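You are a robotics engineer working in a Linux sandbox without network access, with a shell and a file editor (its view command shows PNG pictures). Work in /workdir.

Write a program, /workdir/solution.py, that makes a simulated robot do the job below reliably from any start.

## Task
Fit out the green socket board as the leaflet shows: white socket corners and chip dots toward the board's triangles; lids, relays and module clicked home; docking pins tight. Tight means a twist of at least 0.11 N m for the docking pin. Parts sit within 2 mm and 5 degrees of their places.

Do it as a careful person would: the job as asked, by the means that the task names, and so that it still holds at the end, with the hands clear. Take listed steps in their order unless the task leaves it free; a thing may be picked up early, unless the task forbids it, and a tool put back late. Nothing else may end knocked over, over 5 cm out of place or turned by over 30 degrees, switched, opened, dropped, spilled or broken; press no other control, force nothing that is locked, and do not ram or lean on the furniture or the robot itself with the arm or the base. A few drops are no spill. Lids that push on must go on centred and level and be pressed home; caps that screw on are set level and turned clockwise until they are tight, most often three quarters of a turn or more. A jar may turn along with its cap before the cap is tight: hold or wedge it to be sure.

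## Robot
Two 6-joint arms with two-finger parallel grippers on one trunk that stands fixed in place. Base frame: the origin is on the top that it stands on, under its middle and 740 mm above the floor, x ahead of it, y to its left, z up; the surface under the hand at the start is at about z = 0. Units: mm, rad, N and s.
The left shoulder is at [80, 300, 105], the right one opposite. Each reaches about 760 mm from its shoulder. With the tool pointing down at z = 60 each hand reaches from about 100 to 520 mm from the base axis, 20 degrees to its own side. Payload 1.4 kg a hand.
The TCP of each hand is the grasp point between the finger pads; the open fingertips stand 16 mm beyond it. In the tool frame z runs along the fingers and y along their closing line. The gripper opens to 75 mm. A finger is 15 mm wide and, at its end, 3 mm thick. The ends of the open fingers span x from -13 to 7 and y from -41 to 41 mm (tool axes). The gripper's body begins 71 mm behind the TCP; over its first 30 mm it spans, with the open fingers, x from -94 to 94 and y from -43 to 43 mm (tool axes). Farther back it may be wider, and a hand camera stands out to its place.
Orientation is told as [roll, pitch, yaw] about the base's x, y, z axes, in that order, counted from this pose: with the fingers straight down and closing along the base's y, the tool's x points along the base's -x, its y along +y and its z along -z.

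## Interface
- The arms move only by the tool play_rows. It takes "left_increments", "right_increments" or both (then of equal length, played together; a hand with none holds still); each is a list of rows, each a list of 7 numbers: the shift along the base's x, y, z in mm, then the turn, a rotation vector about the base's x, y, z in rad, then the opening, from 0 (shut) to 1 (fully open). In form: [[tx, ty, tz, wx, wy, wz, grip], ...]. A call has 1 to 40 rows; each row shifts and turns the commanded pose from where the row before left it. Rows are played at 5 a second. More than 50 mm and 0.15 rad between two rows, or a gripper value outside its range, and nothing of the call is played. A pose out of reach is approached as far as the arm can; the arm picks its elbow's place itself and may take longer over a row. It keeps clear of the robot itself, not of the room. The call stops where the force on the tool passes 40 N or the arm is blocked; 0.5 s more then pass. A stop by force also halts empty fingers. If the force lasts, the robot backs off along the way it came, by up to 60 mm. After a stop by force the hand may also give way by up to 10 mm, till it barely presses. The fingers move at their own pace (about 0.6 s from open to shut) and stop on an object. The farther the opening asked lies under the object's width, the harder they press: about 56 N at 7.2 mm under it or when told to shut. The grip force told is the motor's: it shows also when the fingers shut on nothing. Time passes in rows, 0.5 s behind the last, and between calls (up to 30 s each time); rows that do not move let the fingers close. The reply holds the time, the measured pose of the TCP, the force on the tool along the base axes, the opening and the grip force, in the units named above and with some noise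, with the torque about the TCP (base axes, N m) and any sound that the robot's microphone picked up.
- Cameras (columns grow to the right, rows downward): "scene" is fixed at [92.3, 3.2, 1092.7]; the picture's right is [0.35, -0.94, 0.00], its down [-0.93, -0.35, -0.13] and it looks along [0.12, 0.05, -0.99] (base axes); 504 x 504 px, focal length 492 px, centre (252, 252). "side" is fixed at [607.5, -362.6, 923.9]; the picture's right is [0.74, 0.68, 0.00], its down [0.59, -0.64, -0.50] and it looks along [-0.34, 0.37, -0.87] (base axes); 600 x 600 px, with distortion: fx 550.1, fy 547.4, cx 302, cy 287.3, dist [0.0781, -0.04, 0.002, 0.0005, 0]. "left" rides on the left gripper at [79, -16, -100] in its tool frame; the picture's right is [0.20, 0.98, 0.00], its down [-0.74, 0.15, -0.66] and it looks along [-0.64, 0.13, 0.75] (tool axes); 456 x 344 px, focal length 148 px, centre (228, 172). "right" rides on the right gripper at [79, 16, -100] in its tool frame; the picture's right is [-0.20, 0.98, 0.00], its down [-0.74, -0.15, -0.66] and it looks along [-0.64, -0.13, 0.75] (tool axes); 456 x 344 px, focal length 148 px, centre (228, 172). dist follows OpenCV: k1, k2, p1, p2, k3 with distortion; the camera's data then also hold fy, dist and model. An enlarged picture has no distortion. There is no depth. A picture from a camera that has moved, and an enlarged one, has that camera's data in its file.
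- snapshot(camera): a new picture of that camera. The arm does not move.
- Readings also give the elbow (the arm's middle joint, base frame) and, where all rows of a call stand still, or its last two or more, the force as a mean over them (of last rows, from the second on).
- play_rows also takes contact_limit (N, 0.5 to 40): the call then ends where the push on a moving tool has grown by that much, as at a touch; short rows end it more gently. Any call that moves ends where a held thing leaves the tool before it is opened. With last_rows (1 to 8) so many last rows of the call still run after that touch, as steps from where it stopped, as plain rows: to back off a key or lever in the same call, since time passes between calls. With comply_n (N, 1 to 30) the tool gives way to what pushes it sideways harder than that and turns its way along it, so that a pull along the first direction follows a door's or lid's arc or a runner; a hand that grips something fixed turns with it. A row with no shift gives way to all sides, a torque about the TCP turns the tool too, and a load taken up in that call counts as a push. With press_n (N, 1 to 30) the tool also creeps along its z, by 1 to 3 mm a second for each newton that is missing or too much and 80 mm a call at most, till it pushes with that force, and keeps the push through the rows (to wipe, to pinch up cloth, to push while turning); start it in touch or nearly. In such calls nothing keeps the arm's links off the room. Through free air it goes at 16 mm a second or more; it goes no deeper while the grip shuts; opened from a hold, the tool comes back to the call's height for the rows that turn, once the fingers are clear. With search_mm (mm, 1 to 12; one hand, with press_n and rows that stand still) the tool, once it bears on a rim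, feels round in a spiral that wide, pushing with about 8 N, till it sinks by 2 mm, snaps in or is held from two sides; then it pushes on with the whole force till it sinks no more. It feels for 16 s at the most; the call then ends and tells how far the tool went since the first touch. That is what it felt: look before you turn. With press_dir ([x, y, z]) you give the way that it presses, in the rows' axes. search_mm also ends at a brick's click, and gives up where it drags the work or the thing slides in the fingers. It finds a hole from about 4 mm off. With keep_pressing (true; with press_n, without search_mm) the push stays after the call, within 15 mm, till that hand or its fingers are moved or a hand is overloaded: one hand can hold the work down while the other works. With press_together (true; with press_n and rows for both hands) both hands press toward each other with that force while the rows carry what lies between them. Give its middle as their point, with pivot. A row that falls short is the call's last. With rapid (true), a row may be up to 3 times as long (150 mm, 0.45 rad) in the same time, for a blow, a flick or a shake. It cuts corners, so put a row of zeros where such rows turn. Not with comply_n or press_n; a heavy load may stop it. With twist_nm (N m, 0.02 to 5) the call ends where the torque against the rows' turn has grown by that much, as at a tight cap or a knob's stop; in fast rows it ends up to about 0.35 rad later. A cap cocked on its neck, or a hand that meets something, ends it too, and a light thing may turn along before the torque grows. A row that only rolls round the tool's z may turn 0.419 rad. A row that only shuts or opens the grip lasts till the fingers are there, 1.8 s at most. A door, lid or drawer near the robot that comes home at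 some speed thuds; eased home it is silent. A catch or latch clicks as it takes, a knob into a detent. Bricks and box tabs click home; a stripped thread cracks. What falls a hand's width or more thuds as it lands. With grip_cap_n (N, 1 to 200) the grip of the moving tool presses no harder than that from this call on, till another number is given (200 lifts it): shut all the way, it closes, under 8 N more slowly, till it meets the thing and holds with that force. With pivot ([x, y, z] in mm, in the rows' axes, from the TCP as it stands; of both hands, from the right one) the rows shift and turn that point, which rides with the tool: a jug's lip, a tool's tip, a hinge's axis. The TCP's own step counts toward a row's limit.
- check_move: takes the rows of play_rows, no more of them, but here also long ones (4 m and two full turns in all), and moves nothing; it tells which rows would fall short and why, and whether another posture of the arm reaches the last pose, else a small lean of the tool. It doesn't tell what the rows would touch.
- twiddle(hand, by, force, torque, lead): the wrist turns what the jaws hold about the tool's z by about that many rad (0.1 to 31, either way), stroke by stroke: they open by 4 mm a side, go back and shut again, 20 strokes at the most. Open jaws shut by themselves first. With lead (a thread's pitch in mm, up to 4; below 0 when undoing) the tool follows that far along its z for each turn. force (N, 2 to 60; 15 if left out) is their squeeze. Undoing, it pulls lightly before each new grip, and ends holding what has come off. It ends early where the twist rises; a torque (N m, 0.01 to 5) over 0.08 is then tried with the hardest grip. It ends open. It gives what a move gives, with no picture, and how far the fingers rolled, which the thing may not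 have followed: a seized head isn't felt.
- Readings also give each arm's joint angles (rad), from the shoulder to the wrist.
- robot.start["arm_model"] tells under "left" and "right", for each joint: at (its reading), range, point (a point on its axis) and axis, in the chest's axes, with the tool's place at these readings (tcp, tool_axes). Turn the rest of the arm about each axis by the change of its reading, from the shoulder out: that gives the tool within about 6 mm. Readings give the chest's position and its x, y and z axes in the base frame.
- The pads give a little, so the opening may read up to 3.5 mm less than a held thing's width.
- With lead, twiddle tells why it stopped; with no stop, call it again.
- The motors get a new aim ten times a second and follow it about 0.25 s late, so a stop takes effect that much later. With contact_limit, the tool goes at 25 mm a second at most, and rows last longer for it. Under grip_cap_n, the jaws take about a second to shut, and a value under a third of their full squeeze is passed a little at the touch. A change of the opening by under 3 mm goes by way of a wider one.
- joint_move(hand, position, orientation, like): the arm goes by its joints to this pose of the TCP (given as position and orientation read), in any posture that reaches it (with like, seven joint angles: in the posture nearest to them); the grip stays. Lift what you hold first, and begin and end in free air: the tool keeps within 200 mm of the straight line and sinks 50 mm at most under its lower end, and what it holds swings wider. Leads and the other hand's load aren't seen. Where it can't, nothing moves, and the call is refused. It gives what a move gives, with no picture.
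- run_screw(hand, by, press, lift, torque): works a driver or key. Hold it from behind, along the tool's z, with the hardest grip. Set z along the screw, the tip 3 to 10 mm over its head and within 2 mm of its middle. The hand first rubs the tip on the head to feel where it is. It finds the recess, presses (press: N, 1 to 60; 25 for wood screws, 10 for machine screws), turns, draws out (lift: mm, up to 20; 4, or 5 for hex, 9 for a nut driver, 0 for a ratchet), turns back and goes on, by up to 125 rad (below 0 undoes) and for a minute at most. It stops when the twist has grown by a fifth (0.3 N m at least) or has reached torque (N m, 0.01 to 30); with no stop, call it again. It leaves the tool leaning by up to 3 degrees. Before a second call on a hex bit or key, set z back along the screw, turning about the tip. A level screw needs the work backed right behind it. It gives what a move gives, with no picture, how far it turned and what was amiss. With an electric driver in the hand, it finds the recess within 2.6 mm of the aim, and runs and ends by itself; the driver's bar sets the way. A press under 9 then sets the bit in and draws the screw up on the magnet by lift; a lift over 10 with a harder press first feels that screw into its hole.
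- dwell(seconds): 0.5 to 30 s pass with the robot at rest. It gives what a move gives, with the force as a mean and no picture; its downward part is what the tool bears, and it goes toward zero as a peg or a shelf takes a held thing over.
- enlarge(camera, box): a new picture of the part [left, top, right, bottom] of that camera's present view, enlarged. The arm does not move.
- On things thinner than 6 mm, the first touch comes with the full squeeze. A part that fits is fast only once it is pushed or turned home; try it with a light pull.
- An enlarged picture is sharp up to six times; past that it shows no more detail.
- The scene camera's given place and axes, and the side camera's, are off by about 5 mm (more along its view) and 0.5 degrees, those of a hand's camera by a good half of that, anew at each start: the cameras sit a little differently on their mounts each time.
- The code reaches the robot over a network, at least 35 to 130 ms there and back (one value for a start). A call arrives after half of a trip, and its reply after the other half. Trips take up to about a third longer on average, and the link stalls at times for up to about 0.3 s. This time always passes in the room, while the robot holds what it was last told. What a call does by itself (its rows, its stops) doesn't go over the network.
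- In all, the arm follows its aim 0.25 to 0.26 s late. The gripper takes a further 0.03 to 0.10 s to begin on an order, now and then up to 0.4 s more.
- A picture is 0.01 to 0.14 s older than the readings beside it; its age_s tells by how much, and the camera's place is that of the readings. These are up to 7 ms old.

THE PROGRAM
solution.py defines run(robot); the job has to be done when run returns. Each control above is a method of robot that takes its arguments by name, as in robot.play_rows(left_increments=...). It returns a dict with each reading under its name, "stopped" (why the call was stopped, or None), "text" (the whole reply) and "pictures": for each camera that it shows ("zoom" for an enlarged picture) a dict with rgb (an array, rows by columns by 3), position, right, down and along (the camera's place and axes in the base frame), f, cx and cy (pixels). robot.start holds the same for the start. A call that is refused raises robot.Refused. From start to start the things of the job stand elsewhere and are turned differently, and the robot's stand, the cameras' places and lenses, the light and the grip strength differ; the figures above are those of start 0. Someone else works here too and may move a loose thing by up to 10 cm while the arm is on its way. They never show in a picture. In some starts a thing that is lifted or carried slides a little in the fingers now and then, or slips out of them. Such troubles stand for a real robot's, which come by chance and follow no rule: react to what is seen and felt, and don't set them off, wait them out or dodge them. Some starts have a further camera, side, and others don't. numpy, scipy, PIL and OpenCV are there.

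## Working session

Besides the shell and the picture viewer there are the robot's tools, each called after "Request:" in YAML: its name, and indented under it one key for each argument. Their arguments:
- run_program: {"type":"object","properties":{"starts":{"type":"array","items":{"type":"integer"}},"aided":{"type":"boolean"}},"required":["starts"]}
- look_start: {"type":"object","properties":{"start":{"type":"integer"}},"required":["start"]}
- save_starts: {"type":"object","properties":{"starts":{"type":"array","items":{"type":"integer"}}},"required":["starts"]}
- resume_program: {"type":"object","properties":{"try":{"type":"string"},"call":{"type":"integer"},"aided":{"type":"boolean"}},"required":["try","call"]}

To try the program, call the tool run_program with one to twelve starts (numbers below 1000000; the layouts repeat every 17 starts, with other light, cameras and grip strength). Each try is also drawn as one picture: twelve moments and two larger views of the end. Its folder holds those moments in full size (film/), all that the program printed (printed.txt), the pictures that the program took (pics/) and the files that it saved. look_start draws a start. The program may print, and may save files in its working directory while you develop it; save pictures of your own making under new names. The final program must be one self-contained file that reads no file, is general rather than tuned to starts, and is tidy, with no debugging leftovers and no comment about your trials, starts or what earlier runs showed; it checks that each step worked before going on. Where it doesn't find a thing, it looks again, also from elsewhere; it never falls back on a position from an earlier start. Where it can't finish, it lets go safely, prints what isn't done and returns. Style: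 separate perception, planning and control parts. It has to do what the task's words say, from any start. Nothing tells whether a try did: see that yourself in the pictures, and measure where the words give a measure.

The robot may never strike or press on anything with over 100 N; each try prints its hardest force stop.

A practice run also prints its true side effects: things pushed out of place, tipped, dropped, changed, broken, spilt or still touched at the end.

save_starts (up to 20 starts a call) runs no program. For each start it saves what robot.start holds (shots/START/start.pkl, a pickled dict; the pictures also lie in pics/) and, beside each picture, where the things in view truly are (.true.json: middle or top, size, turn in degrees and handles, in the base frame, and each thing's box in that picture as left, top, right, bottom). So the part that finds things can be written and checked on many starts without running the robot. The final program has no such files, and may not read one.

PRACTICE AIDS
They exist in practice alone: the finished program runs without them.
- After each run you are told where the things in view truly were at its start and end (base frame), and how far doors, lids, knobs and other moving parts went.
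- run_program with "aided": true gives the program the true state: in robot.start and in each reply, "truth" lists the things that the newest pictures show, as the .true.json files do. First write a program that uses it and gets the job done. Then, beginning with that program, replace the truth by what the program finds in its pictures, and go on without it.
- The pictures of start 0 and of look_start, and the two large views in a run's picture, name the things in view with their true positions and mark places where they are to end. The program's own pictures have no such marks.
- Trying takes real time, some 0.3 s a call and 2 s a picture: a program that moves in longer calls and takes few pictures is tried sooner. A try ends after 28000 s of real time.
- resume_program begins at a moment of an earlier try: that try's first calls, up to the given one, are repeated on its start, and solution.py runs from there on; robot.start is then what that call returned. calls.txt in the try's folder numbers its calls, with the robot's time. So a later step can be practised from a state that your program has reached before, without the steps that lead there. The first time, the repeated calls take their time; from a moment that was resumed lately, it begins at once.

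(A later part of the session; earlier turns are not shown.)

```bash
cd /workdir && wc -l src/*.py && cat cfg.py && ls runs | tail -20
```

```text
    10 src/00_head.py
   144 src/10_geometry.py
    76 src/20_camera.py
   152 src/25_shapes.py
   136 src/30_fit.py
   208 src/35_models.py
   127 src/38_bench.py
    52 src/40_arm_model.py
   164 src/45_table.py
   153 src/47_parts.py
    67 src/50_closeups.py
    75 src/60_clearance.py
   110 src/62_routes.py
   106 src/64_grasps.py
   252 src/66_planner.py
   200 src/70_arm.py
   124 src/72_hands.py
   173 src/74_survey.py
   255 src/76_skills.py
    80 src/78_screwing.py
   145 src/80_job.py
  2809 total
CFG={}
016_start8
017_start8
018_start8
019_start8
020_start20
020_start3
021_start0
021_start3
022_start0
022_start3
023_start0
024_start3
024_start4
025_start34
025_start37
025_start38
025_start39
025_start41
025_start43
029_start43
```

```bash
cd /workdir && cat src/74_survey.py src/80_job.py
```

```text
# ======================================================================
# Control: looking over the bench
# ======================================================================

class Survey:
    """Keeps the record of the bench true to what the cameras show."""

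    TILES = 3

    def __init__(self, hands):
        self.hands, self.link, self.bench = hands, hands.link, hands.bench
        self.wide = View(self.link.robot.start["pictures"]["scene"])
        self.camera = self.wide.frame
        self.first = None           # the map from before any part was moved
        self.hidden = []            # strangers that the parked arms hide
        self.blind_spots = None     # points of the table that the fixed camera does not see

    def _screens(self, looking=None):
        """The robot, as far as it can hide things; `looking` is the arm whose own camera is used."""
        bodies = list(self.bench.fixtures)
        for arm in self.hands.arms.values():
            bodies += [(solid, frame, grow) for solid, frame, grow in arm_bodies(arm.model, arm.joints, arm.width)
                       if arm is not looking or solid.depth(transform(inverse(frame) @ arm.pose, arm.model.mount[:3, 3])) < -30]
        return bodies

    def _scene_map(self):
        width, height = self.wide.width / self.TILES, self.wide.height / self.TILES
        view = stitched([[self.link.enlarge("scene", [column * width, row * height, (column + 1) * width, (row + 1) * height])
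                          for column in range(self.TILES)] for row in range(self.TILES)])
        return TableMap(view, self.camera, self._screens())

    def _inward_map(self):
        self.hands.swing(INWARD)
        table = self._scene_map()
        self.hands.swing(OUTWARD)
        return table

    def find_board(self):
        """Find the board, and level the fixed camera by it."""
        for heading in (OUTWARD, INWARD, OUTWARD * 1.3):
            self.hands.swing(heading)
            fit = self._scene_map().find_board()
            if fit is not None:
                self.bench.board = flat_pose(*fit.pose[:2, 3], 0, yaw_of(fit.pose))
                self.camera = self.bench.board @ inverse(fit.pose) @ self.camera
                return self.hands.swing(OUTWARD)
        raise Setback("the board is not to be seen")

    def first_look(self):
        bench = self.bench
        bench.fixtures = robot_bodies(self.hands.models.values())
        tables = [self._scene_map(), self._inward_map()]
        bench.fixtures += list(filter(None, [table.find_leaflet(bench) for table in tables]))[:1]
        self._set_tray([table.find_tray(bench) for table in tables])
        spare = discover([PartFinder(table, bench) for table in tables], bench)
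        self.first = tables[0]
        self.hidden = [body for body in tables[1].find_strangers(bench) if not self.first.shows(body[0].corners.mean(0)[None])[0]]
        self.hidden += [(solid, part.pose, 1.0) for part in spare for solid in part.kind.hull]
        self._set_strangers(self.first)
        spots = self._spots()
        self.blind_spots = spots[~np.any([table.shows(spots, 14) for table in tables], 0)]
        self._search(self.blind_spots, KINDS)

    def _set_tray(self, fits):
        best = max(filter(None, fits), key=lambda fit: fit.evidence, default=None)
        if best is not None:
            self.bench.tray = flat_pose(*best.pose[:2, 3], 0, yaw_of(best.pose))

    def _set_strangers(self, table=None):
        """Note what else stands on the table; what has turned out to be a part is no stranger."""
        def strange(body):
            middle = transform(body[1], body[0].corners.mean(0))
            return all(math.dist(middle[:2], part.middle[:2]) > part.kind.radius + 8 for part in self.bench.parts)

        self.hidden = list(filter(strange, self.hidden))
        self.bench.strangers = table.find_strangers(self.bench) + self.hidden if table else list(filter(strange, self.bench.strangers))

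    def _follow_carriers(self, table):
        """Notice where the board or the tray has been shifted."""
        bench = self.bench
        fit = table.track(BOARD_SHAPE, bench.board, bench.screens())
        fit = fit if fit.support > 0.45 else table.find_board(bench.screens()) or fit
        if fit.support > 0.45 and (gap(fit.pose, bench.board) > np.array([1.5, 0.8 * DEG])).any():
            bench.move_board(flat_pose(*fit.pose[:2, 3], 0, yaw_of(fit.pose)))
        if bench.tray is None or table.track(TRAY_SHAPE, bench.tray, bench.screens()).evidence < 0:
            self._set_tray([table.find_tray(bench)])

    def _review(self, table):
        """Forget the parts that have gone from their places, and find those that are missing."""
        finder = PartFinder(table, self.bench, self.first)
        for part in list(self.bench.parts):
            if not part.mounted and not finder.still_there(part):
                self.bench.parts.remove(part)
        discover([finder], self.bench)

    def refresh(self):
        for arm in self.hands.arms.values():
            self.hands.park(arm)
        table = self._scene_map()
        self._follow_carriers(table)
        self._review(table)
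        self._set_strangers(table)

    def inspect(self, seats):
        """Reopen those of these seats whose parts are seen to be gone."""
        self.refresh()
        finder = PartFinder(self._scene_map(), self.bench, self.first)
        for seat in seats:
            if finder.has_left(seat.part):
                self.bench.parts.remove(seat.part)
                seat.reopen()

    def find(self, kind):
        """Look for a part of this kind from more and more places, until one is found."""
        def again():
            self.bench.phantoms.clear()
            self.refresh()

        for look in (lambda: self._review(self._inward_map()), lambda: self._search(self.blind_spots, [kind]), again,
                     lambda: self._search(self._spots(), [kind])):
            if not self.bench.loose(kind):
                look()
        self._set_strangers()

    def _spots(self):
        """Points all over the table at which a part could lie."""
        spots = at_height(list(itertools.product(range(40, 630, 20), range(-480, 481, 20))), 12)
        fixtures = Clutter(self.bench.fixtures)
        return np.array([spot for spot in spots if within_reach(*spot[:2]) and fixtures.room(spot[None], 8) > 0])

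    def _search(self, spots, kinds):
        """Look at these points with the hands' cameras, for as long as parts of these kinds are missing."""
        while len(spots) and any(self.bench.missing(kind) > 0 for kind in kinds):
            near = np.linalg.norm(spots[:, None] - spots, axis=2) < 75
            densest = (near.sum(1) / (150 + np.linalg.norm(spots[:, :2] - [250, 0], axis=1))).argmax()
            table = self._look_at(spots[densest])
            done = near[densest] if table is None else table.shows(spots, 14) | (np.linalg.norm(spots - spots[densest], axis=1) < 25)
            spots = spots[~done]
            if table is not None:
                discover([PartFinder(table, self.bench)], self.bench)
                self._set_strangers()

    def _look_at(self, target):
        """A map from a hand's camera of the table round a point; None where no hand can see it."""
        for arm, tool in viewpoints(self.hands, target):
            try:
                self.hands.park(self.hands.other(arm))
                self.hands.travel(arm, tool)
            except Setback:
                continue
            arm.stand()
            view, camera = arm.look(target, 95)
            return TableMap(view, camera, self._screens(arm))
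        return None


def viewpoints(hands, target):
    """Arms and their poses, the best first, from which a hand's camera shows the table round a point."""
    options, probes = [], at_height(circle(50, *target[:2], 8), target[2])
    for arm, radius, heading, roll in itertools.product(hands.arms.values(), (210, 290, 370), range(-60, 31, 15), range(-100, 101, 50)):
        tool = rest_pose(arm.model, heading * DEG, radius, 150) @ turn(EZ, roll * DEG)
        camera, wide = tool @ arm.model.mount, arm.model.wide
        local = transform(inverse(camera), target)
        if local[2] > 0 and wide.contains(wide.project(local), 30) and np.linalg.norm(local) < 480:
            bodies = hands.bench.fixtures + [(solid, tool, 6.0) for solid in hand_at(arm.side, arm.width).solids[:-2]]
            hidden = np.any([solid.hides(*(transform(inverse(frame), points) for points in (camera[:3, 3], probes)), grow)
                             for solid, frame, grow in bodies], 0)
            options.append((np.linalg.norm(local) ** 2 / local[2] + 900 * hidden.mean(), arm, tool))
    for cost, arm, tool in sorted(options, key=lambda option: option[0])[:12]:
        if cost < 1000 and hands.mover(arm).fits(tool, 15):
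            yield arm, tool


# ======================================================================
# The job
# ======================================================================

class Impasse(Setback):
    """As things lie, there is no way to go on with a step."""


@dataclass
class Step:
    """One step of the leaflet, and how it has gone so far."""
    seats: list
    tries: int = 14
    failed: list = field(default_factory=list)  # picks that came to nothing
    staged: bool = False                        # whether a part has been set down to be taken anew

    @property
    def ready(self):
        return [seat for seat in self.seats if seat.ready]


class Job:
    """Works through the leaflet. After any setback it frees the hands, looks again and plans anew."""

    ROUNDS = 3

    def __init__(self, robot):
        self.bench = Bench()
        self.hands = Hands(Link(robot), self.bench)
        self.survey, self.handling, self.mounting = Survey(self.hands), Handling(self.hands), Mounting(self.hands)
        self.leaflet = leaflet_steps()

    @property
    def seats(self):
        return [seat for seats in self.leaflet for seat in seats]

    def planner(self, part, seat, slack=0.0, strangers=True):
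        return Planner(self.bench, self.hands.models, self.hands.allows, part, seat, slack, strangers)

    def choose(self, step):
        """A loose part, a seat for it, and the pick that starts it on its way there."""
        kind = step.seats[0].kind
        costs = {(part, seat): getattr(self.planner(part, seat).straight(step.failed), "cost", 20.0)
                 for part in self.bench.loose(kind) for seat in step.ready}

        def total(pair):
            return costs[pair] * 1.01 + sum(cost for other, cost in costs.items() if not set(other) & set(pair))

        for may_stage, ease in itertools.product([False] * step.staged + [True], ((0.0, True), (1.5, True), (1.5, False))):
            for part, seat in sorted(costs, key=total):
                access = self.planner(part, seat, *ease).pick(step.failed, may_stage)
                if access is not None:
                    return part, seat, access
        if not step.failed:
            raise Impasse(f"no hand can get the {kind.name} to its seat")
        step.failed.clear()
        return self.choose(step)

    def advance(self, step):
        """Bring a part to one of the step's seats, or to a spot from which it can get there."""
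        for _ in range(3):
            part, seat, access = self.choose(step)
            step.failed.append(access)
            arm = self.handling.pick(part, access)
            if arm is not None:
                self.carry(arm, seat, step)
            step.failed.pop()
            if arm is not None:
                return

    def carry(self, arm, seat, step):
        while arm.part is not None:
            ways = (self.planner(arm.part, seat, *ease).onward(arm.side, arm.grasp) for ease in ((0.8, True), (2.0, False)))
            way = next(filter(None, ways), None)
            if way is None:
                raise Setback(f"the {seat.kind.name} cannot get to its seat as it is held")
            if isinstance(way, Handover):
                arm = self.handling.hand_over(arm, way)
            elif way.mounts:
                self.mounting.mount(arm, seat, way)
            else:
                self.handling.set_down(arm, way)
                step.staged = True

    def free_hands(self):
        """Set down what the hands hold, and lift them clear of the table."""
        for arm in self.hands.arms.values():
            if arm.part is None:
                arm.set_opening(max(arm.opening, arm.width + 4.5), may_stop=True)
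            if arm.pose[2, 3] < 75:
                arm.nudge(EZ * min(75 - arm.pose[2, 3], 45), 8, may_stop=True)
        for arm in self.hands.arms.values():
            if arm.part is not None:
                self.hands.park(self.hands.other(arm))
                access = self.planner(arm.part, Seat("", arm.part.kind, np.eye(4)), 1.0).anywhere(arm.side, arm.grasp)
                if access is None:
                    raise Setback(f"there is no place to set the {arm.part.kind.name} down")
                self.handling.set_down(arm, access)

    def attempt(self, step):
        kind = step.seats[0].kind
        step.tries -= 1
        try:
            self.free_hands()
            self.survey.refresh()
            self.survey.find(kind)
            if not self.bench.loose(kind):
                step.tries = 0
                raise Setback(f"no {kind.name} is to be found")
            self.advance(step)
        except Setback as setback:
            step.tries -= 5 * isinstance(setback, Impasse)
            print(f"Setback: {setback}.")

    def work(self):
        """Always take up the first step that can go on; then see that all that was mounted is still there."""
        steps = [Step(seats) for seats in self.leaflet]
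        while step := next((step for step in steps if step.ready and step.tries > 0), None):
            self.attempt(step)
        self.free_hands()
        filled = [seat for seat in self.seats if seat.part is not None]
        self.survey.inspect([seat for seat in filled if all(other.under is not seat for other in filled)])

    def prepare(self):
        self.survey.find_board()
        for arm in self.hands.arms.values():
            Calibration(self.hands, arm).run()
        self.survey.first_look()

    def run(self):
        try:
            self.prepare()
            for _ in range(self.ROUNDS):
                if any(seat.part is None for seat in self.seats):
                    self.work()
        except Setback as setback:
            print(f"Gave up: {setback}.")
        undone = [seat.name for seat in self.seats if seat.part is None]
        print("Not done: " + ", ".join(undone) + "." if undone else "The board is fitted out.")


def run(robot):
    Job(robot).run()
```

```bash
cd /workdir && cat src/00_head.py src/10_geometry.py src/20_camera.py src/25_shapes.py src/30_fit.py
```

```text
import itertools
import math
from dataclasses import dataclass, field, replace
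from functools import cached_property, lru_cache, partial

import cv2
import numpy as np
from scipy import ndimage
from scipy.optimize import least_squares
from scipy.spatial.transform import Rotation


# ======================================================================
# Geometry: poses are 4 x 4 matrices, lengths are mm, angles are rad
# ======================================================================

EX, EY, EZ = np.eye(3)
DEG = math.pi / 180
TOOL_DOWN = np.diag([-1.0, 1.0, -1.0])


def rotation(vector):
    return cv2.Rodrigues(np.asarray(vector, float))[0]


def rotation_vector(matrix):
    return Rotation.from_matrix(matrix[:3, :3]).as_rotvec()


def pose(position=(0, 0, 0), axes=None):
    result = np.eye(4)
    result[:3, 3] = position
    if axes is not None:
        result[:3, :3] = axes
    return result


def turn(axis, angle):
    return pose(axes=rotation(np.asarray(axis, float) * angle))


def flat_pose(x, y, z, yaw):
    return pose((x, y, z), rotation(EZ * yaw))


def inverse(frame):
    return pose(-frame[:3, :3].T @ frame[:3, 3], frame[:3, :3].T)


def transform(frame, points):
    return np.asarray(points, float) @ frame[:3, :3].T + frame[:3, 3]


def shifted(frame, offset):
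    return pose(frame[:3, 3] + offset, frame[:3, :3])


def yaw_of(frame):
    return math.atan2(frame[1, 0] - frame[0, 1], frame[0, 0] + frame[1, 1])


def unit(vector):
    vector = np.asarray(vector, float)
    return vector / np.maximum(np.linalg.norm(vector, axis=-1, keepdims=True), 1e-12)


def nearest_axis(direction):
    """The axis, with its sign, that is nearest to a direction."""
    number = np.abs(direction).argmax()
    return tuple(int(x) for x in np.eye(3)[number] * np.sign(direction[number]))


def wrap(angle, period=2 * math.pi):
    return (angle + period / 2) % period - period / 2


def difference(start, goal):
    """The shift and the rotation vector, in the common frame, from one pose to another."""
    return goal[:3, 3] - start[:3, 3], rotation_vector(goal[:3, :3] @ start[:3, :3].T)


def gap(start, goal):
    shift, spin = difference(start, goal)
    return np.linalg.norm(shift), np.linalg.norm(spin)


def between(start, goal, share):
    shift, spin = difference(start, goal)
    return pose(start[:3, 3] + share * shift, rotation(share * spin) @ start[:3, :3])


class Kinematics:
    """One arm: a turning base, three parallel joints, a sideways joint and a roll."""

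    MOVING = [0, 1, 3, 4, 5, 6]

    def __init__(self, model, chest):
        self.at = np.array(model["at"])[self.MOVING]
        self.limits = np.array(model["range"])[self.MOVING]
        self.points = transform(chest, np.array(model["point"])[self.MOVING])
        self.axes = unit(np.array(model["axis"])[self.MOVING] @ chest[:3, :3].T)
        self.tool = chest @ pose(model["tcp"], Rotation.from_matrix(np.array(model["tool_axes"]).T).as_matrix())
        self.stand = np.eye(4)
        base, shoulder, elbow, wrist, _, roll = self.points
        self.base = base[:2]
        self.forward = unit(np.cross(self.axes[1], EZ))
        self.centre = roll + self.axes[5] * ((self.points[4] - roll) @ self.axes[5])
        self.centre_in_tool = transform(inverse(self.tool), self.centre)
        self.shoulder, self.upper, self.fore, self.hand = (
            complex(v @ self.forward, v[2]) for v in
            (shoulder - np.append(self.base, 0), elbow - shoulder, wrist - elbow, self.centre - wrist))

    def chain(self, joints):
        """The tool's pose, and a point on each joint's axis with that axis, at these joint angles."""
        frame, points, axes = self.stand, [], []
        for point, axis, angle in zip(self.points, self.axes, joints - self.at):
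            points.append(transform(frame, point))
            axes.append(frame[:3, :3] @ axis)
            spin = rotation(axis * angle)
            frame = frame @ pose(point - spin @ point, spin)
        return frame @ self.tool, np.array(points), np.array(axes)

    def solve(self, tool):
        """The joint angles for a tool pose, with the elbow up; None where the arm is too short."""
        tool = inverse(self.stand) @ tool
        centre = transform(tool, self.centre_in_tool)
        offset = centre[:2] - self.base
        heading = wrap(math.atan2(offset[1], offset[0]) - math.atan2(self.forward[1], self.forward[0]))
        change = rotation(-EZ * heading) @ tool[:3, :3] @ self.tool[:3, :3].T
        frame = np.column_stack([self.forward, self.axes[1], EZ])
        roll_axis = frame.T @ change @ self.axes[5]
        rest = frame.T @ self.axes[5]
        sign = math.copysign(1, rest[2])
        pitch = math.atan2(sign * roll_axis[0], sign * roll_axis[2]) - math.atan2(sign * rest[0], sign * rest[2])
        side = (math.asin(rest[1]) - math.asin(np.clip(roll_axis[1], -1, 1))) * sign * (self.axes[4] @ self.forward)
        left = rotation(-self.axes[4] * side) @ rotation(-self.axes[1] * pitch) @ change
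        across = unit(np.cross(self.axes[5], self.forward))
        roll = math.atan2(np.cross(across, left @ across) @ self.axes[5], across @ left @ across)
        wrist = complex(np.hypot(*offset), centre[2]) - self.hand * np.exp(-1j * pitch) - self.shoulder
        cosine = (abs(wrist) ** 2 + abs(self.upper) ** 2 - abs(self.fore) ** 2) / (2 * abs(wrist) * abs(self.upper))
        if abs(cosine) >= 1:
            return None
        upper = wrist / abs(wrist) * abs(self.upper) * np.exp(1j * math.acos(cosine))
        lift, bend = -np.angle(upper / self.upper), -np.angle((wrist - upper) / self.fore)
        return self.at + np.array([heading * self.axes[0][2], lift, bend - lift, pitch - bend, side, roll])

    def margin(self, tool):
        """How far (rad) the joint nearest to its end stays from it; below zero out of reach."""
        joints = self.solve(tool)
        if joints is None:
            return -1.0
        room = np.minimum(joints - self.limits[:, 0], self.limits[:, 1] - joints)
        room[2] = min(room[2], (joints[2] - 0.45) / 2)
        return room.min()


# ======================================================================
# Perception: pictures
# ======================================================================

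class View:
    """A picture with the camera's model. `frame` is the camera's pose as the robot reads it."""

    BORDER = 84

    def __init__(self, picture):
        self.rgb = np.ascontiguousarray(picture["rgb"], np.uint8)
        self.height, self.width = self.rgb.shape[:2]
        axes = np.column_stack([picture["right"], picture["down"], picture["along"]])
        self.frame = pose(picture["position"], Rotation.from_matrix(axes).as_matrix())
        self.focal = np.array([picture["f"], picture.get("fy", picture["f"])], float)
        self.centre = np.array([picture["cx"], picture["cy"]], float) - 0.5
        self.distortion = np.array(picture["dist"], float) if picture.get("dist") is not None else None

    def reduced(self, factor):
        """The same view with fewer pixels."""
        return View({"rgb": cv2.resize(self.rgb, None, fx=factor, fy=factor, interpolation=cv2.INTER_AREA),
                     "position": self.frame[:3, 3], **dict(zip(("right", "down", "along"), self.frame[:3, :3].T)),
                     "f": self.focal[0] * factor, "fy": self.focal[1] * factor,
                     **dict(zip(("cx", "cy"), (self.centre + 0.5) * factor))})

    def project(self, points):
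        """Pixels of points that are given in the camera's frame."""
        points = np.asarray(points, float)
        flat = points[..., :2] / np.maximum(points[..., 2:], 1e-3)
        if self.distortion is not None:
            k1, k2, p1, p2, k3 = self.distortion
            x, y = flat[..., 0], flat[..., 1]
            r2 = np.minimum(x * x + y * y, 1.5)
            gain = 1 + r2 * (k1 + r2 * (k2 + r2 * k3))
            flat = np.stack([x * gain + 2 * p1 * x * y + p2 * (r2 + 2 * x * x),
                             y * gain + 2 * p2 * x * y + p1 * (r2 + 2 * y * y)], -1)
        return flat * self.focal + self.centre

    def rays(self, pixels):
        """Directions, in the camera's frame, of the pixels of an undistorted picture."""
        flat = (np.asarray(pixels, float) - self.centre) / self.focal
        return np.concatenate([flat, np.ones_like(flat[..., :1])], -1)

    def contains(self, pixels, border=0):
        return ((pixels[..., 0] >= border) & (pixels[..., 0] <= self.width - 1 - border)
                & (pixels[..., 1] >= border) & (pixels[..., 1] <= self.height - 1 - border))

    @cached_property
    def smooth(self):
        """The colours, lightly blurred, on a scale that gives dark things more contrast."""
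        return cv2.GaussianBlur(np.sqrt(self.rgb.astype(np.float32) + 12) * 20, (0, 0), 0.6)

    @cached_property
    def faint(self):
        """The slope at which an edge starts to stand out of the picture's grain."""
        slope = np.linalg.norm(self.smooth[:, 2:] - self.smooth[:, :-2], axis=2) / 2
        return 1.5 + 1.5 * float(np.percentile(slope, 35))

    @cached_property
    def edge_fields(self):
        """Half-size maps of edge strength by direction, with a border: 16 that rise in brightness, then 8 of either sign."""
        small = cv2.resize(self.smooth, None, fx=0.5, fy=0.5, interpolation=cv2.INTER_AREA)
        across, down = (cv2.Sobel(small, cv2.CV_32F, *order) / 8 for order in ((1, 0), (0, 1)))
        whole = (across * across + down * down).sum(2)
        signed, either = [None] * 16, []
        for sector in range(8):
            slope = across * math.cos(sector * math.pi / 8) + down * math.sin(sector * math.pi / 8)
            power = (slope * slope).sum(2)
            strength = (power / (whole + 1e-3)) ** 4 * power / (power + 4 * self.faint ** 2)
            rising = slope.sum(2) > 0
            signed[sector], signed[sector + 8] = strength * rising, strength * ~rising
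            either.append(strength)
        return [np.pad(cv2.GaussianBlur(layer, (0, 0), 0.8) * 255, self.BORDER, constant_values=13).astype(np.uint8)
                for layer in signed + either]


# ======================================================================
# Perception: shapes made of convex solids, and the edges that they show
# ======================================================================

def rectangle(width, depth, x=0.0, y=0.0, radius=0.0):
    """Corners of a rectangle, anticlockwise; `radius` rounds them."""
    angles = np.linspace(0, math.pi / 2, 5) if radius else [0]
    return np.array([(x + sx * (width / 2 - radius) + radius * math.cos(a + k * math.pi / 2),
                      y + sy * (depth / 2 - radius) + radius * math.sin(a + k * math.pi / 2))
                     for k, (sx, sy) in enumerate([(1, 1), (-1, 1), (-1, -1), (1, -1)]) for a in angles])


def circle(diameter, x=0.0, y=0.0, count=24):
    angles = np.arange(count) * 2 * math.pi / count
    radius = diameter / (1 + math.cos(math.pi / count))
    return np.column_stack([x + radius * np.cos(angles), y + radius * np.sin(angles)])


def at_height(outline, z):
    return np.column_stack([outline, np.full(len(outline), float(z))])


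class Solid:
    """A convex body, skinned over rings of equally many corners."""

    def __init__(self, paint, *rings):
        self.paint = paint
        rings = np.array(rings, float)
        levels, count = rings.shape[:2]
        self.corners = rings.reshape(-1, 3)
        index = np.arange(levels * count).reshape(levels, count)
        self.faces = [list(index[0]), list(index[-1])] + [
            [index[a, k], index[a, (k + 1) % count], index[a + 1, (k + 1) % count], index[a + 1, k]]
            for a in range(levels - 1) for k in range(count)]
        middle, planes, sides = self.corners.mean(0), [], {}
        for number, face in enumerate(self.faces):
            points = self.corners[face]
            normal = unit(np.cross(points, np.roll(points, -1, 0)).sum(0))
            normal *= np.sign(normal @ (points.mean(0) - middle))
            planes.append(np.append(normal, -(self.corners @ normal).max()))
            for pair in zip(face, face[1:] + face[:1]):
                sides.setdefault(tuple(sorted(pair)), []).append(number)
        self.planes = np.array(planes)
        self.sides = np.array([[*pair, *faces] for pair, faces in sides.items()])

    def depth(self, points):
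        """How far the points lie inside; below zero outside."""
        return -(points @ self.planes[:, :3].T + self.planes[:, 3]).max(-1)

    def hides(self, eye, points, grow):
        """Which points the solid, grown by `grow`, hides from the eye."""
        return rays_meet(self.planes[:, None], eye, points, grow)


def rays_meet(planes, eye, points, grow):
    """Which rays from the eye to the points meet a solid; `planes` holds the faces by rows and the solids by columns."""
    start = planes[..., :3] @ eye + planes[..., 3] - grow
    slope = planes[..., :3] @ (points - eye).T + 1e-9
    crossing = -start[..., None] / slope
    enter = np.where(slope < 0, crossing, 0).max(0)
    leave = np.where(slope > 0, crossing, 1).min(0)
    return (enter < np.minimum(leave, 1)).any(0)


def prism(paint, outline, bottom, top):
    return Solid(paint, at_height(outline, bottom), at_height(outline, top))


def block(paint, width, depth, bottom, top, x=0.0, y=0.0, radius=0.0, bevel=0.0):
    outline = rectangle(width, depth, x, y, radius)
    if not bevel:
        return prism(paint, outline, bottom, top)
    inner = rectangle(width - 2 * bevel, depth - 2 * bevel, x, y, radius and max(radius - bevel, 0.1))
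    return Solid(paint, at_height(inner, bottom), at_height(outline, bottom + bevel),
                 at_height(outline, top - bevel), at_height(inner, top))


def lathe(paint, profile, x=0.0, y=0.0):
    return Solid(paint, *[at_height(circle(diameter, x, y), z) for diameter, z in profile])


@dataclass
class Mark:
    """An outline printed on or cut into a face; `tone` is 1 where it is lighter inside, -1 where darker."""
    corners: np.ndarray
    tone: int
    normal: tuple = (0, 0, 1)


def mark(outline, z, tone):
    return Mark(at_height(outline, z), tone)


class Shape:
    """Solids and marks, with sample points along all edges that can show in a picture."""

    def __init__(self, solids, marks=(), spacing=1.0):
        self.solids = list(solids)
        self.corners = np.concatenate([solid.corners for solid in self.solids])
        self.groups = [np.stack([solid.planes for solid in self.solids if len(solid.planes) == count], 1)
                       for count in {len(solid.planes) for solid in self.solids}]
        lines = [(solid.corners[i], solid.corners[j], solid.planes[a, :3], solid.planes[b, :3], np.zeros(3), number,
                  a < 2 or solid.planes[a, :3] @ solid.planes[b, :3] < math.cos(50 * DEG))
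                 for number, solid in enumerate(self.solids) for i, j, a, b in solid.sides]
        for item in marks:
            normal, middle = np.array(item.normal, float), item.corners.mean(0)
            for start, end in zip(item.corners, np.roll(item.corners, -1, 0)):
                inward = unit(np.cross(normal, end - start))
                light = inward * np.sign(inward @ (middle - start)) * item.tone
                lines.append((start, end, normal, normal, light, -1, True))
        self.lines = [np.array(column) for column in zip(*lines)]
        start, end, first, second, light, owner, sharp = self.lines
        length = np.linalg.norm(end - start, axis=1)
        count = np.maximum(1, np.round(length / spacing)).astype(int)
        line = np.repeat(np.arange(len(count)), count)
        share = np.concatenate([(np.arange(n) + 0.5) / n for n in count])
        points = start[line] + share[:, None] * (end - start)[line]
        keep = self._exposed(points, first[line], second[line], owner[line]) & (length[line] > 1e-6)
        self.line, self.share, self.points = line[keep], share[keep], points[keep]
        self.first, self.second, self.light, self.owner, self.sharp = (
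            column[self.line] for column in (first, second, light, owner, sharp))
        self.tangents = unit(end - start)[self.line]
        self.lengths = (length / count)[self.line]

    def _exposed(self, points, first, second, owner):
        """Leave out edges that are buried, or where two solids of one paint join flush."""
        paints = np.array([solid.paint for solid in self.solids])
        beyond = [points + 0.05 * unit(first - second * (first * second).sum(1, keepdims=True)) - 0.02 * second,
                  points + 0.05 * unit(second - first * (first * second).sum(1, keepdims=True)) - 0.02 * first]
        outside = points + 0.04 * unit(first + second)
        buried, flush = np.zeros(len(points), bool), np.zeros(len(points), bool)
        covered = np.zeros((2, len(points)), bool)
        for number, solid in enumerate(self.solids):
            near = np.flatnonzero((solid.depth(points) > -0.1) & (owner != number) & (owner >= 0))
            inside = np.array([solid.depth(p[near]) > 0 for p in beyond])
            covered[:, near] |= inside
            buried[near] |= solid.depth(outside[near]) > 0
            flush[near] |= inside.any(0) & (paints[owner[near]] == solid.paint)
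        return ~(covered.all(0) | (flush & ~buried))

    def hides(self, eye, points, grow=-0.03):
        return np.any([rays_meet(planes, eye, points, grow) for planes in self.groups], 0)

    def visible(self, eye):
        """Indices of the edge samples that show from an eye, given in the shape's frame."""
        sight = unit(eye - self.points)
        first, second = (sight * self.first).sum(1), (sight * self.second).sum(1)
        outline = first * second < 0
        index = np.flatnonzero(outline | (self.sharp & (first > 0.05) & (second > 0.05)))
        return index[~self.hides(eye, self.points[index])]


# ======================================================================
# Perception: fitting a shape's edges to pictures
# ======================================================================

def spread(shift, spin, axes=np.eye(3)):
    """Covariance of a small motion, from its deviations along and about the given axes."""
    result = np.zeros((6, 6))
    result[:3, :3] = axes @ np.diag(np.broadcast_to(shift, 3) ** 2.0) @ axes.T
    result[3:, 3:] = axes @ np.diag(np.broadcast_to(spin, 3) ** 2.0) @ axes.T
    return result


def nudged(frame, twist):
    """The pose shifted, and turned about its own origin, along the axes that it is given in."""
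    return pose(frame[:3, 3] + twist[:3], rotation(twist[3:]) @ frame[:3, :3])


@dataclass
class Fit:
    pose: np.ndarray
    covariance: np.ndarray
    support: float      # share of the expected edge length that the pictures confirm
    length: float       # expected edge length, in pixels

    @property
    def evidence(self):
        """What speaks for this fit against others in the same picture."""
        return (self.support - 0.35) * self.length


class Outline:
    """The edges that a shape at some pose should show in one view."""

    def __init__(self, view, camera, shape, place, screens):
        self.view, self.camera = view, camera
        index = shape.visible(transform(inverse(place), camera[:3, 3]))
        points = transform(place, shape.points[index])
        local = transform(inverse(camera), points)
        keep = view.contains(view.project(local), 3) & (local[:, 2] > 10)
        for other, frame, grow in screens:
            back = inverse(frame)
            keep[keep] = ~other.hides(transform(back, camera[:3, 3]), transform(back, points[keep]), grow)
        self.index = index = index[keep]
        self.points, self.tangents, self.light = shape.points[index], shape.tangents[index], shape.light[index]
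        self.lengths = shape.lengths[index]
        self.update(place)

    def update(self, place):
        local = inverse(self.camera) @ place
        points = transform(local, self.points)
        self.pixels = self.view.project(points)
        along = (self.view.project(points + 0.1 * self.tangents @ local[:3, :3].T) - self.pixels) * 10
        self.weights = np.minimum(np.linalg.norm(along, axis=1) * self.lengths, 8.0)
        self.normals = unit(along)[:, ::-1] * [1, -1]
        light = self.view.project(points + 0.1 * self.light @ local[:3, :3].T) - self.pixels
        self.tone = np.sign((light * self.normals).sum(1)) * self.light.any(1)
        scaled = self.normals * self.view.focal / points[:, 2:]
        push = np.column_stack([scaled, -(scaled * points[:, :2]).sum(1) / points[:, 2]]) @ self.camera[:3, :3].T
        self.jacobian = np.column_stack([push, np.cross(self.points @ place[:3, :3].T, push)])

    def profiles(self, reach):
        """Edge strength, from 0 to 1, at whole pixels across each sample; it counts at its peaks alone."""
        steps = np.arange(-reach - 2, reach + 3)
        line = self.pixels[:, None] + steps[None, :, None] * self.normals[:, None]
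        along = self.normals[:, None, ::-1] * [1, -1]
        colour = sum(cv2.remap(self.view.smooth, (line + k * along).astype(np.float32), None, cv2.INTER_LINEAR,
                               borderMode=cv2.BORDER_REPLICATE) for k in (-1.2, 0, 1.2)) / 3
        slope = (colour[:, 2:] - colour[:, :-2]) / 2
        size = np.sqrt((slope * slope).sum(2))
        size = np.where(slope.sum(2) * self.tone[:, None] < 0, 0, size)
        before, here, after = size[:, :-2], size[:, 1:-1], size[:, 2:]
        peak = (here > before) & (here >= after)
        where = steps[2:-2] + np.where(peak, 0.5 * (before - after) / np.minimum(before - 2 * here + after, -1e-6), 0)
        strength = here * here / (here * here + self.view.faint ** 2)
        return np.where(peak, strength * (0.6 + 0.4 * here / (here + 4 * self.view.faint)), 0), where


def fit_shape(shape, guess, covariance, sights, screens=(), start=None, widths=(4, 2.5, 1.5, 1.0)):
    """Refine a pose from edges. `sights` pairs views with their cameras' poses; `screens` may hide edges."""
    place = guess if start is None else start
    prior = np.linalg.inv(covariance)
    information, support, length = prior, 0.0, 0.0
    for width in widths:
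        outlines = [Outline(view, camera, shape, place, screens) for view, camera in sights]
        outlines = [outline for outline in outlines if len(outline.index) > 8]
        if not outlines:
            return Fit(guess, covariance, 0.0, 0.0)
        strength, where = (np.concatenate(a) for a in zip(*[o.profiles(int(3 * width)) for o in outlines]))
        jacobian = np.concatenate([outline.jacobian for outline in outlines])
        weights = np.concatenate([outline.weights for outline in outlines])
        length = weights.sum()
        trust = weights / (0.3 * width * width * max(15.0, math.sqrt(length)))
        offset, step = np.concatenate(difference(guess, place)), np.zeros(6)
        for _ in range(6):
            miss = where - (jacobian @ step)[:, None]
            match = strength * np.exp(-0.5 * (miss / width) ** 2)
            best = match.argmax(1)[:, None]
            match, miss = (np.take_along_axis(a, best, 1)[:, 0] for a in (match, miss))
            weighted = jacobian * (trust * match)[:, None]
            information = prior + weighted.T @ jacobian
            step += np.linalg.solve(information, weighted.T @ miss - prior @ (offset + step))
        place, support = nudged(place, step), (match @ weights) / length
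    return Fit(place, np.linalg.inv(information), support, length)


def slide_shape(shape, place, view, camera, reach, screens=(), count=1):
    """Poses, best first, to which the shape can be slid across the picture by up to `reach` mm to meet edges."""
    outline = Outline(view, camera, shape, place, screens)
    if len(outline.index) < 9:
        return []
    middle = transform(inverse(camera), transform(place, outline.points.mean(0)))
    pixel = middle[2] / view.focal[0]
    radius = min(int(reach / pixel / 2) + 1, view.BORDER - 2)
    angle = np.arctan2(outline.normals[:, 1], outline.normals[:, 0]) + (outline.tone < 0) * math.pi
    sector = np.round(angle / (math.pi / 8)).astype(int)
    layer = np.where(outline.tone == 0, 16 + sector % 8, sector % 16)
    column, row = np.round((outline.pixels - 0.5) / 2).astype(int).T + view.BORDER - radius
    total = np.zeros((2 * radius + 1,) * 2, np.float32)
    stride = max(1, len(layer) // 500)
    for k, v, u, weight in zip(layer[::stride], row[::stride], column[::stride], outline.weights[::stride]):
        total += np.float32(weight) * view.edge_fields[k][v:v + 2 * radius + 1, u:u + 2 * radius + 1]
    total /= 255 * outline.weights[::stride].sum()
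    peaks = np.argwhere(total == ndimage.maximum_filter(total, 5))
    peaks = peaks[np.argsort(-total[tuple(peaks.T)])[:count]]
    return [(float(total[v, u]), shifted(place, camera[:3, :2] @ [u - radius, v - radius] * 2 * pixel)) for v, u in peaks]


def search_shape(shape, guess, covariance, view, camera, reach, screens=(), yaws=(0,), tries=2):
    """The best fit within `reach` mm of a guess, tried at these turns about the vertical."""
    starts = [found for yaw in yaws for found in
              slide_shape(shape, nudged(guess, np.array([0, 0, 0, 0, 0, yaw])), view, camera, reach, screens, tries)]
    starts.sort(key=lambda found: -found[0])
    fits = [fit_shape(shape, guess, covariance, [(view, camera)], screens, place, (6, 4, 2.5, 1.5, 1.0)) for _, place in starts[:tries]]
    return max(fits, key=lambda fit: fit.support, default=Fit(guess, covariance, 0.0, 0.0))
```

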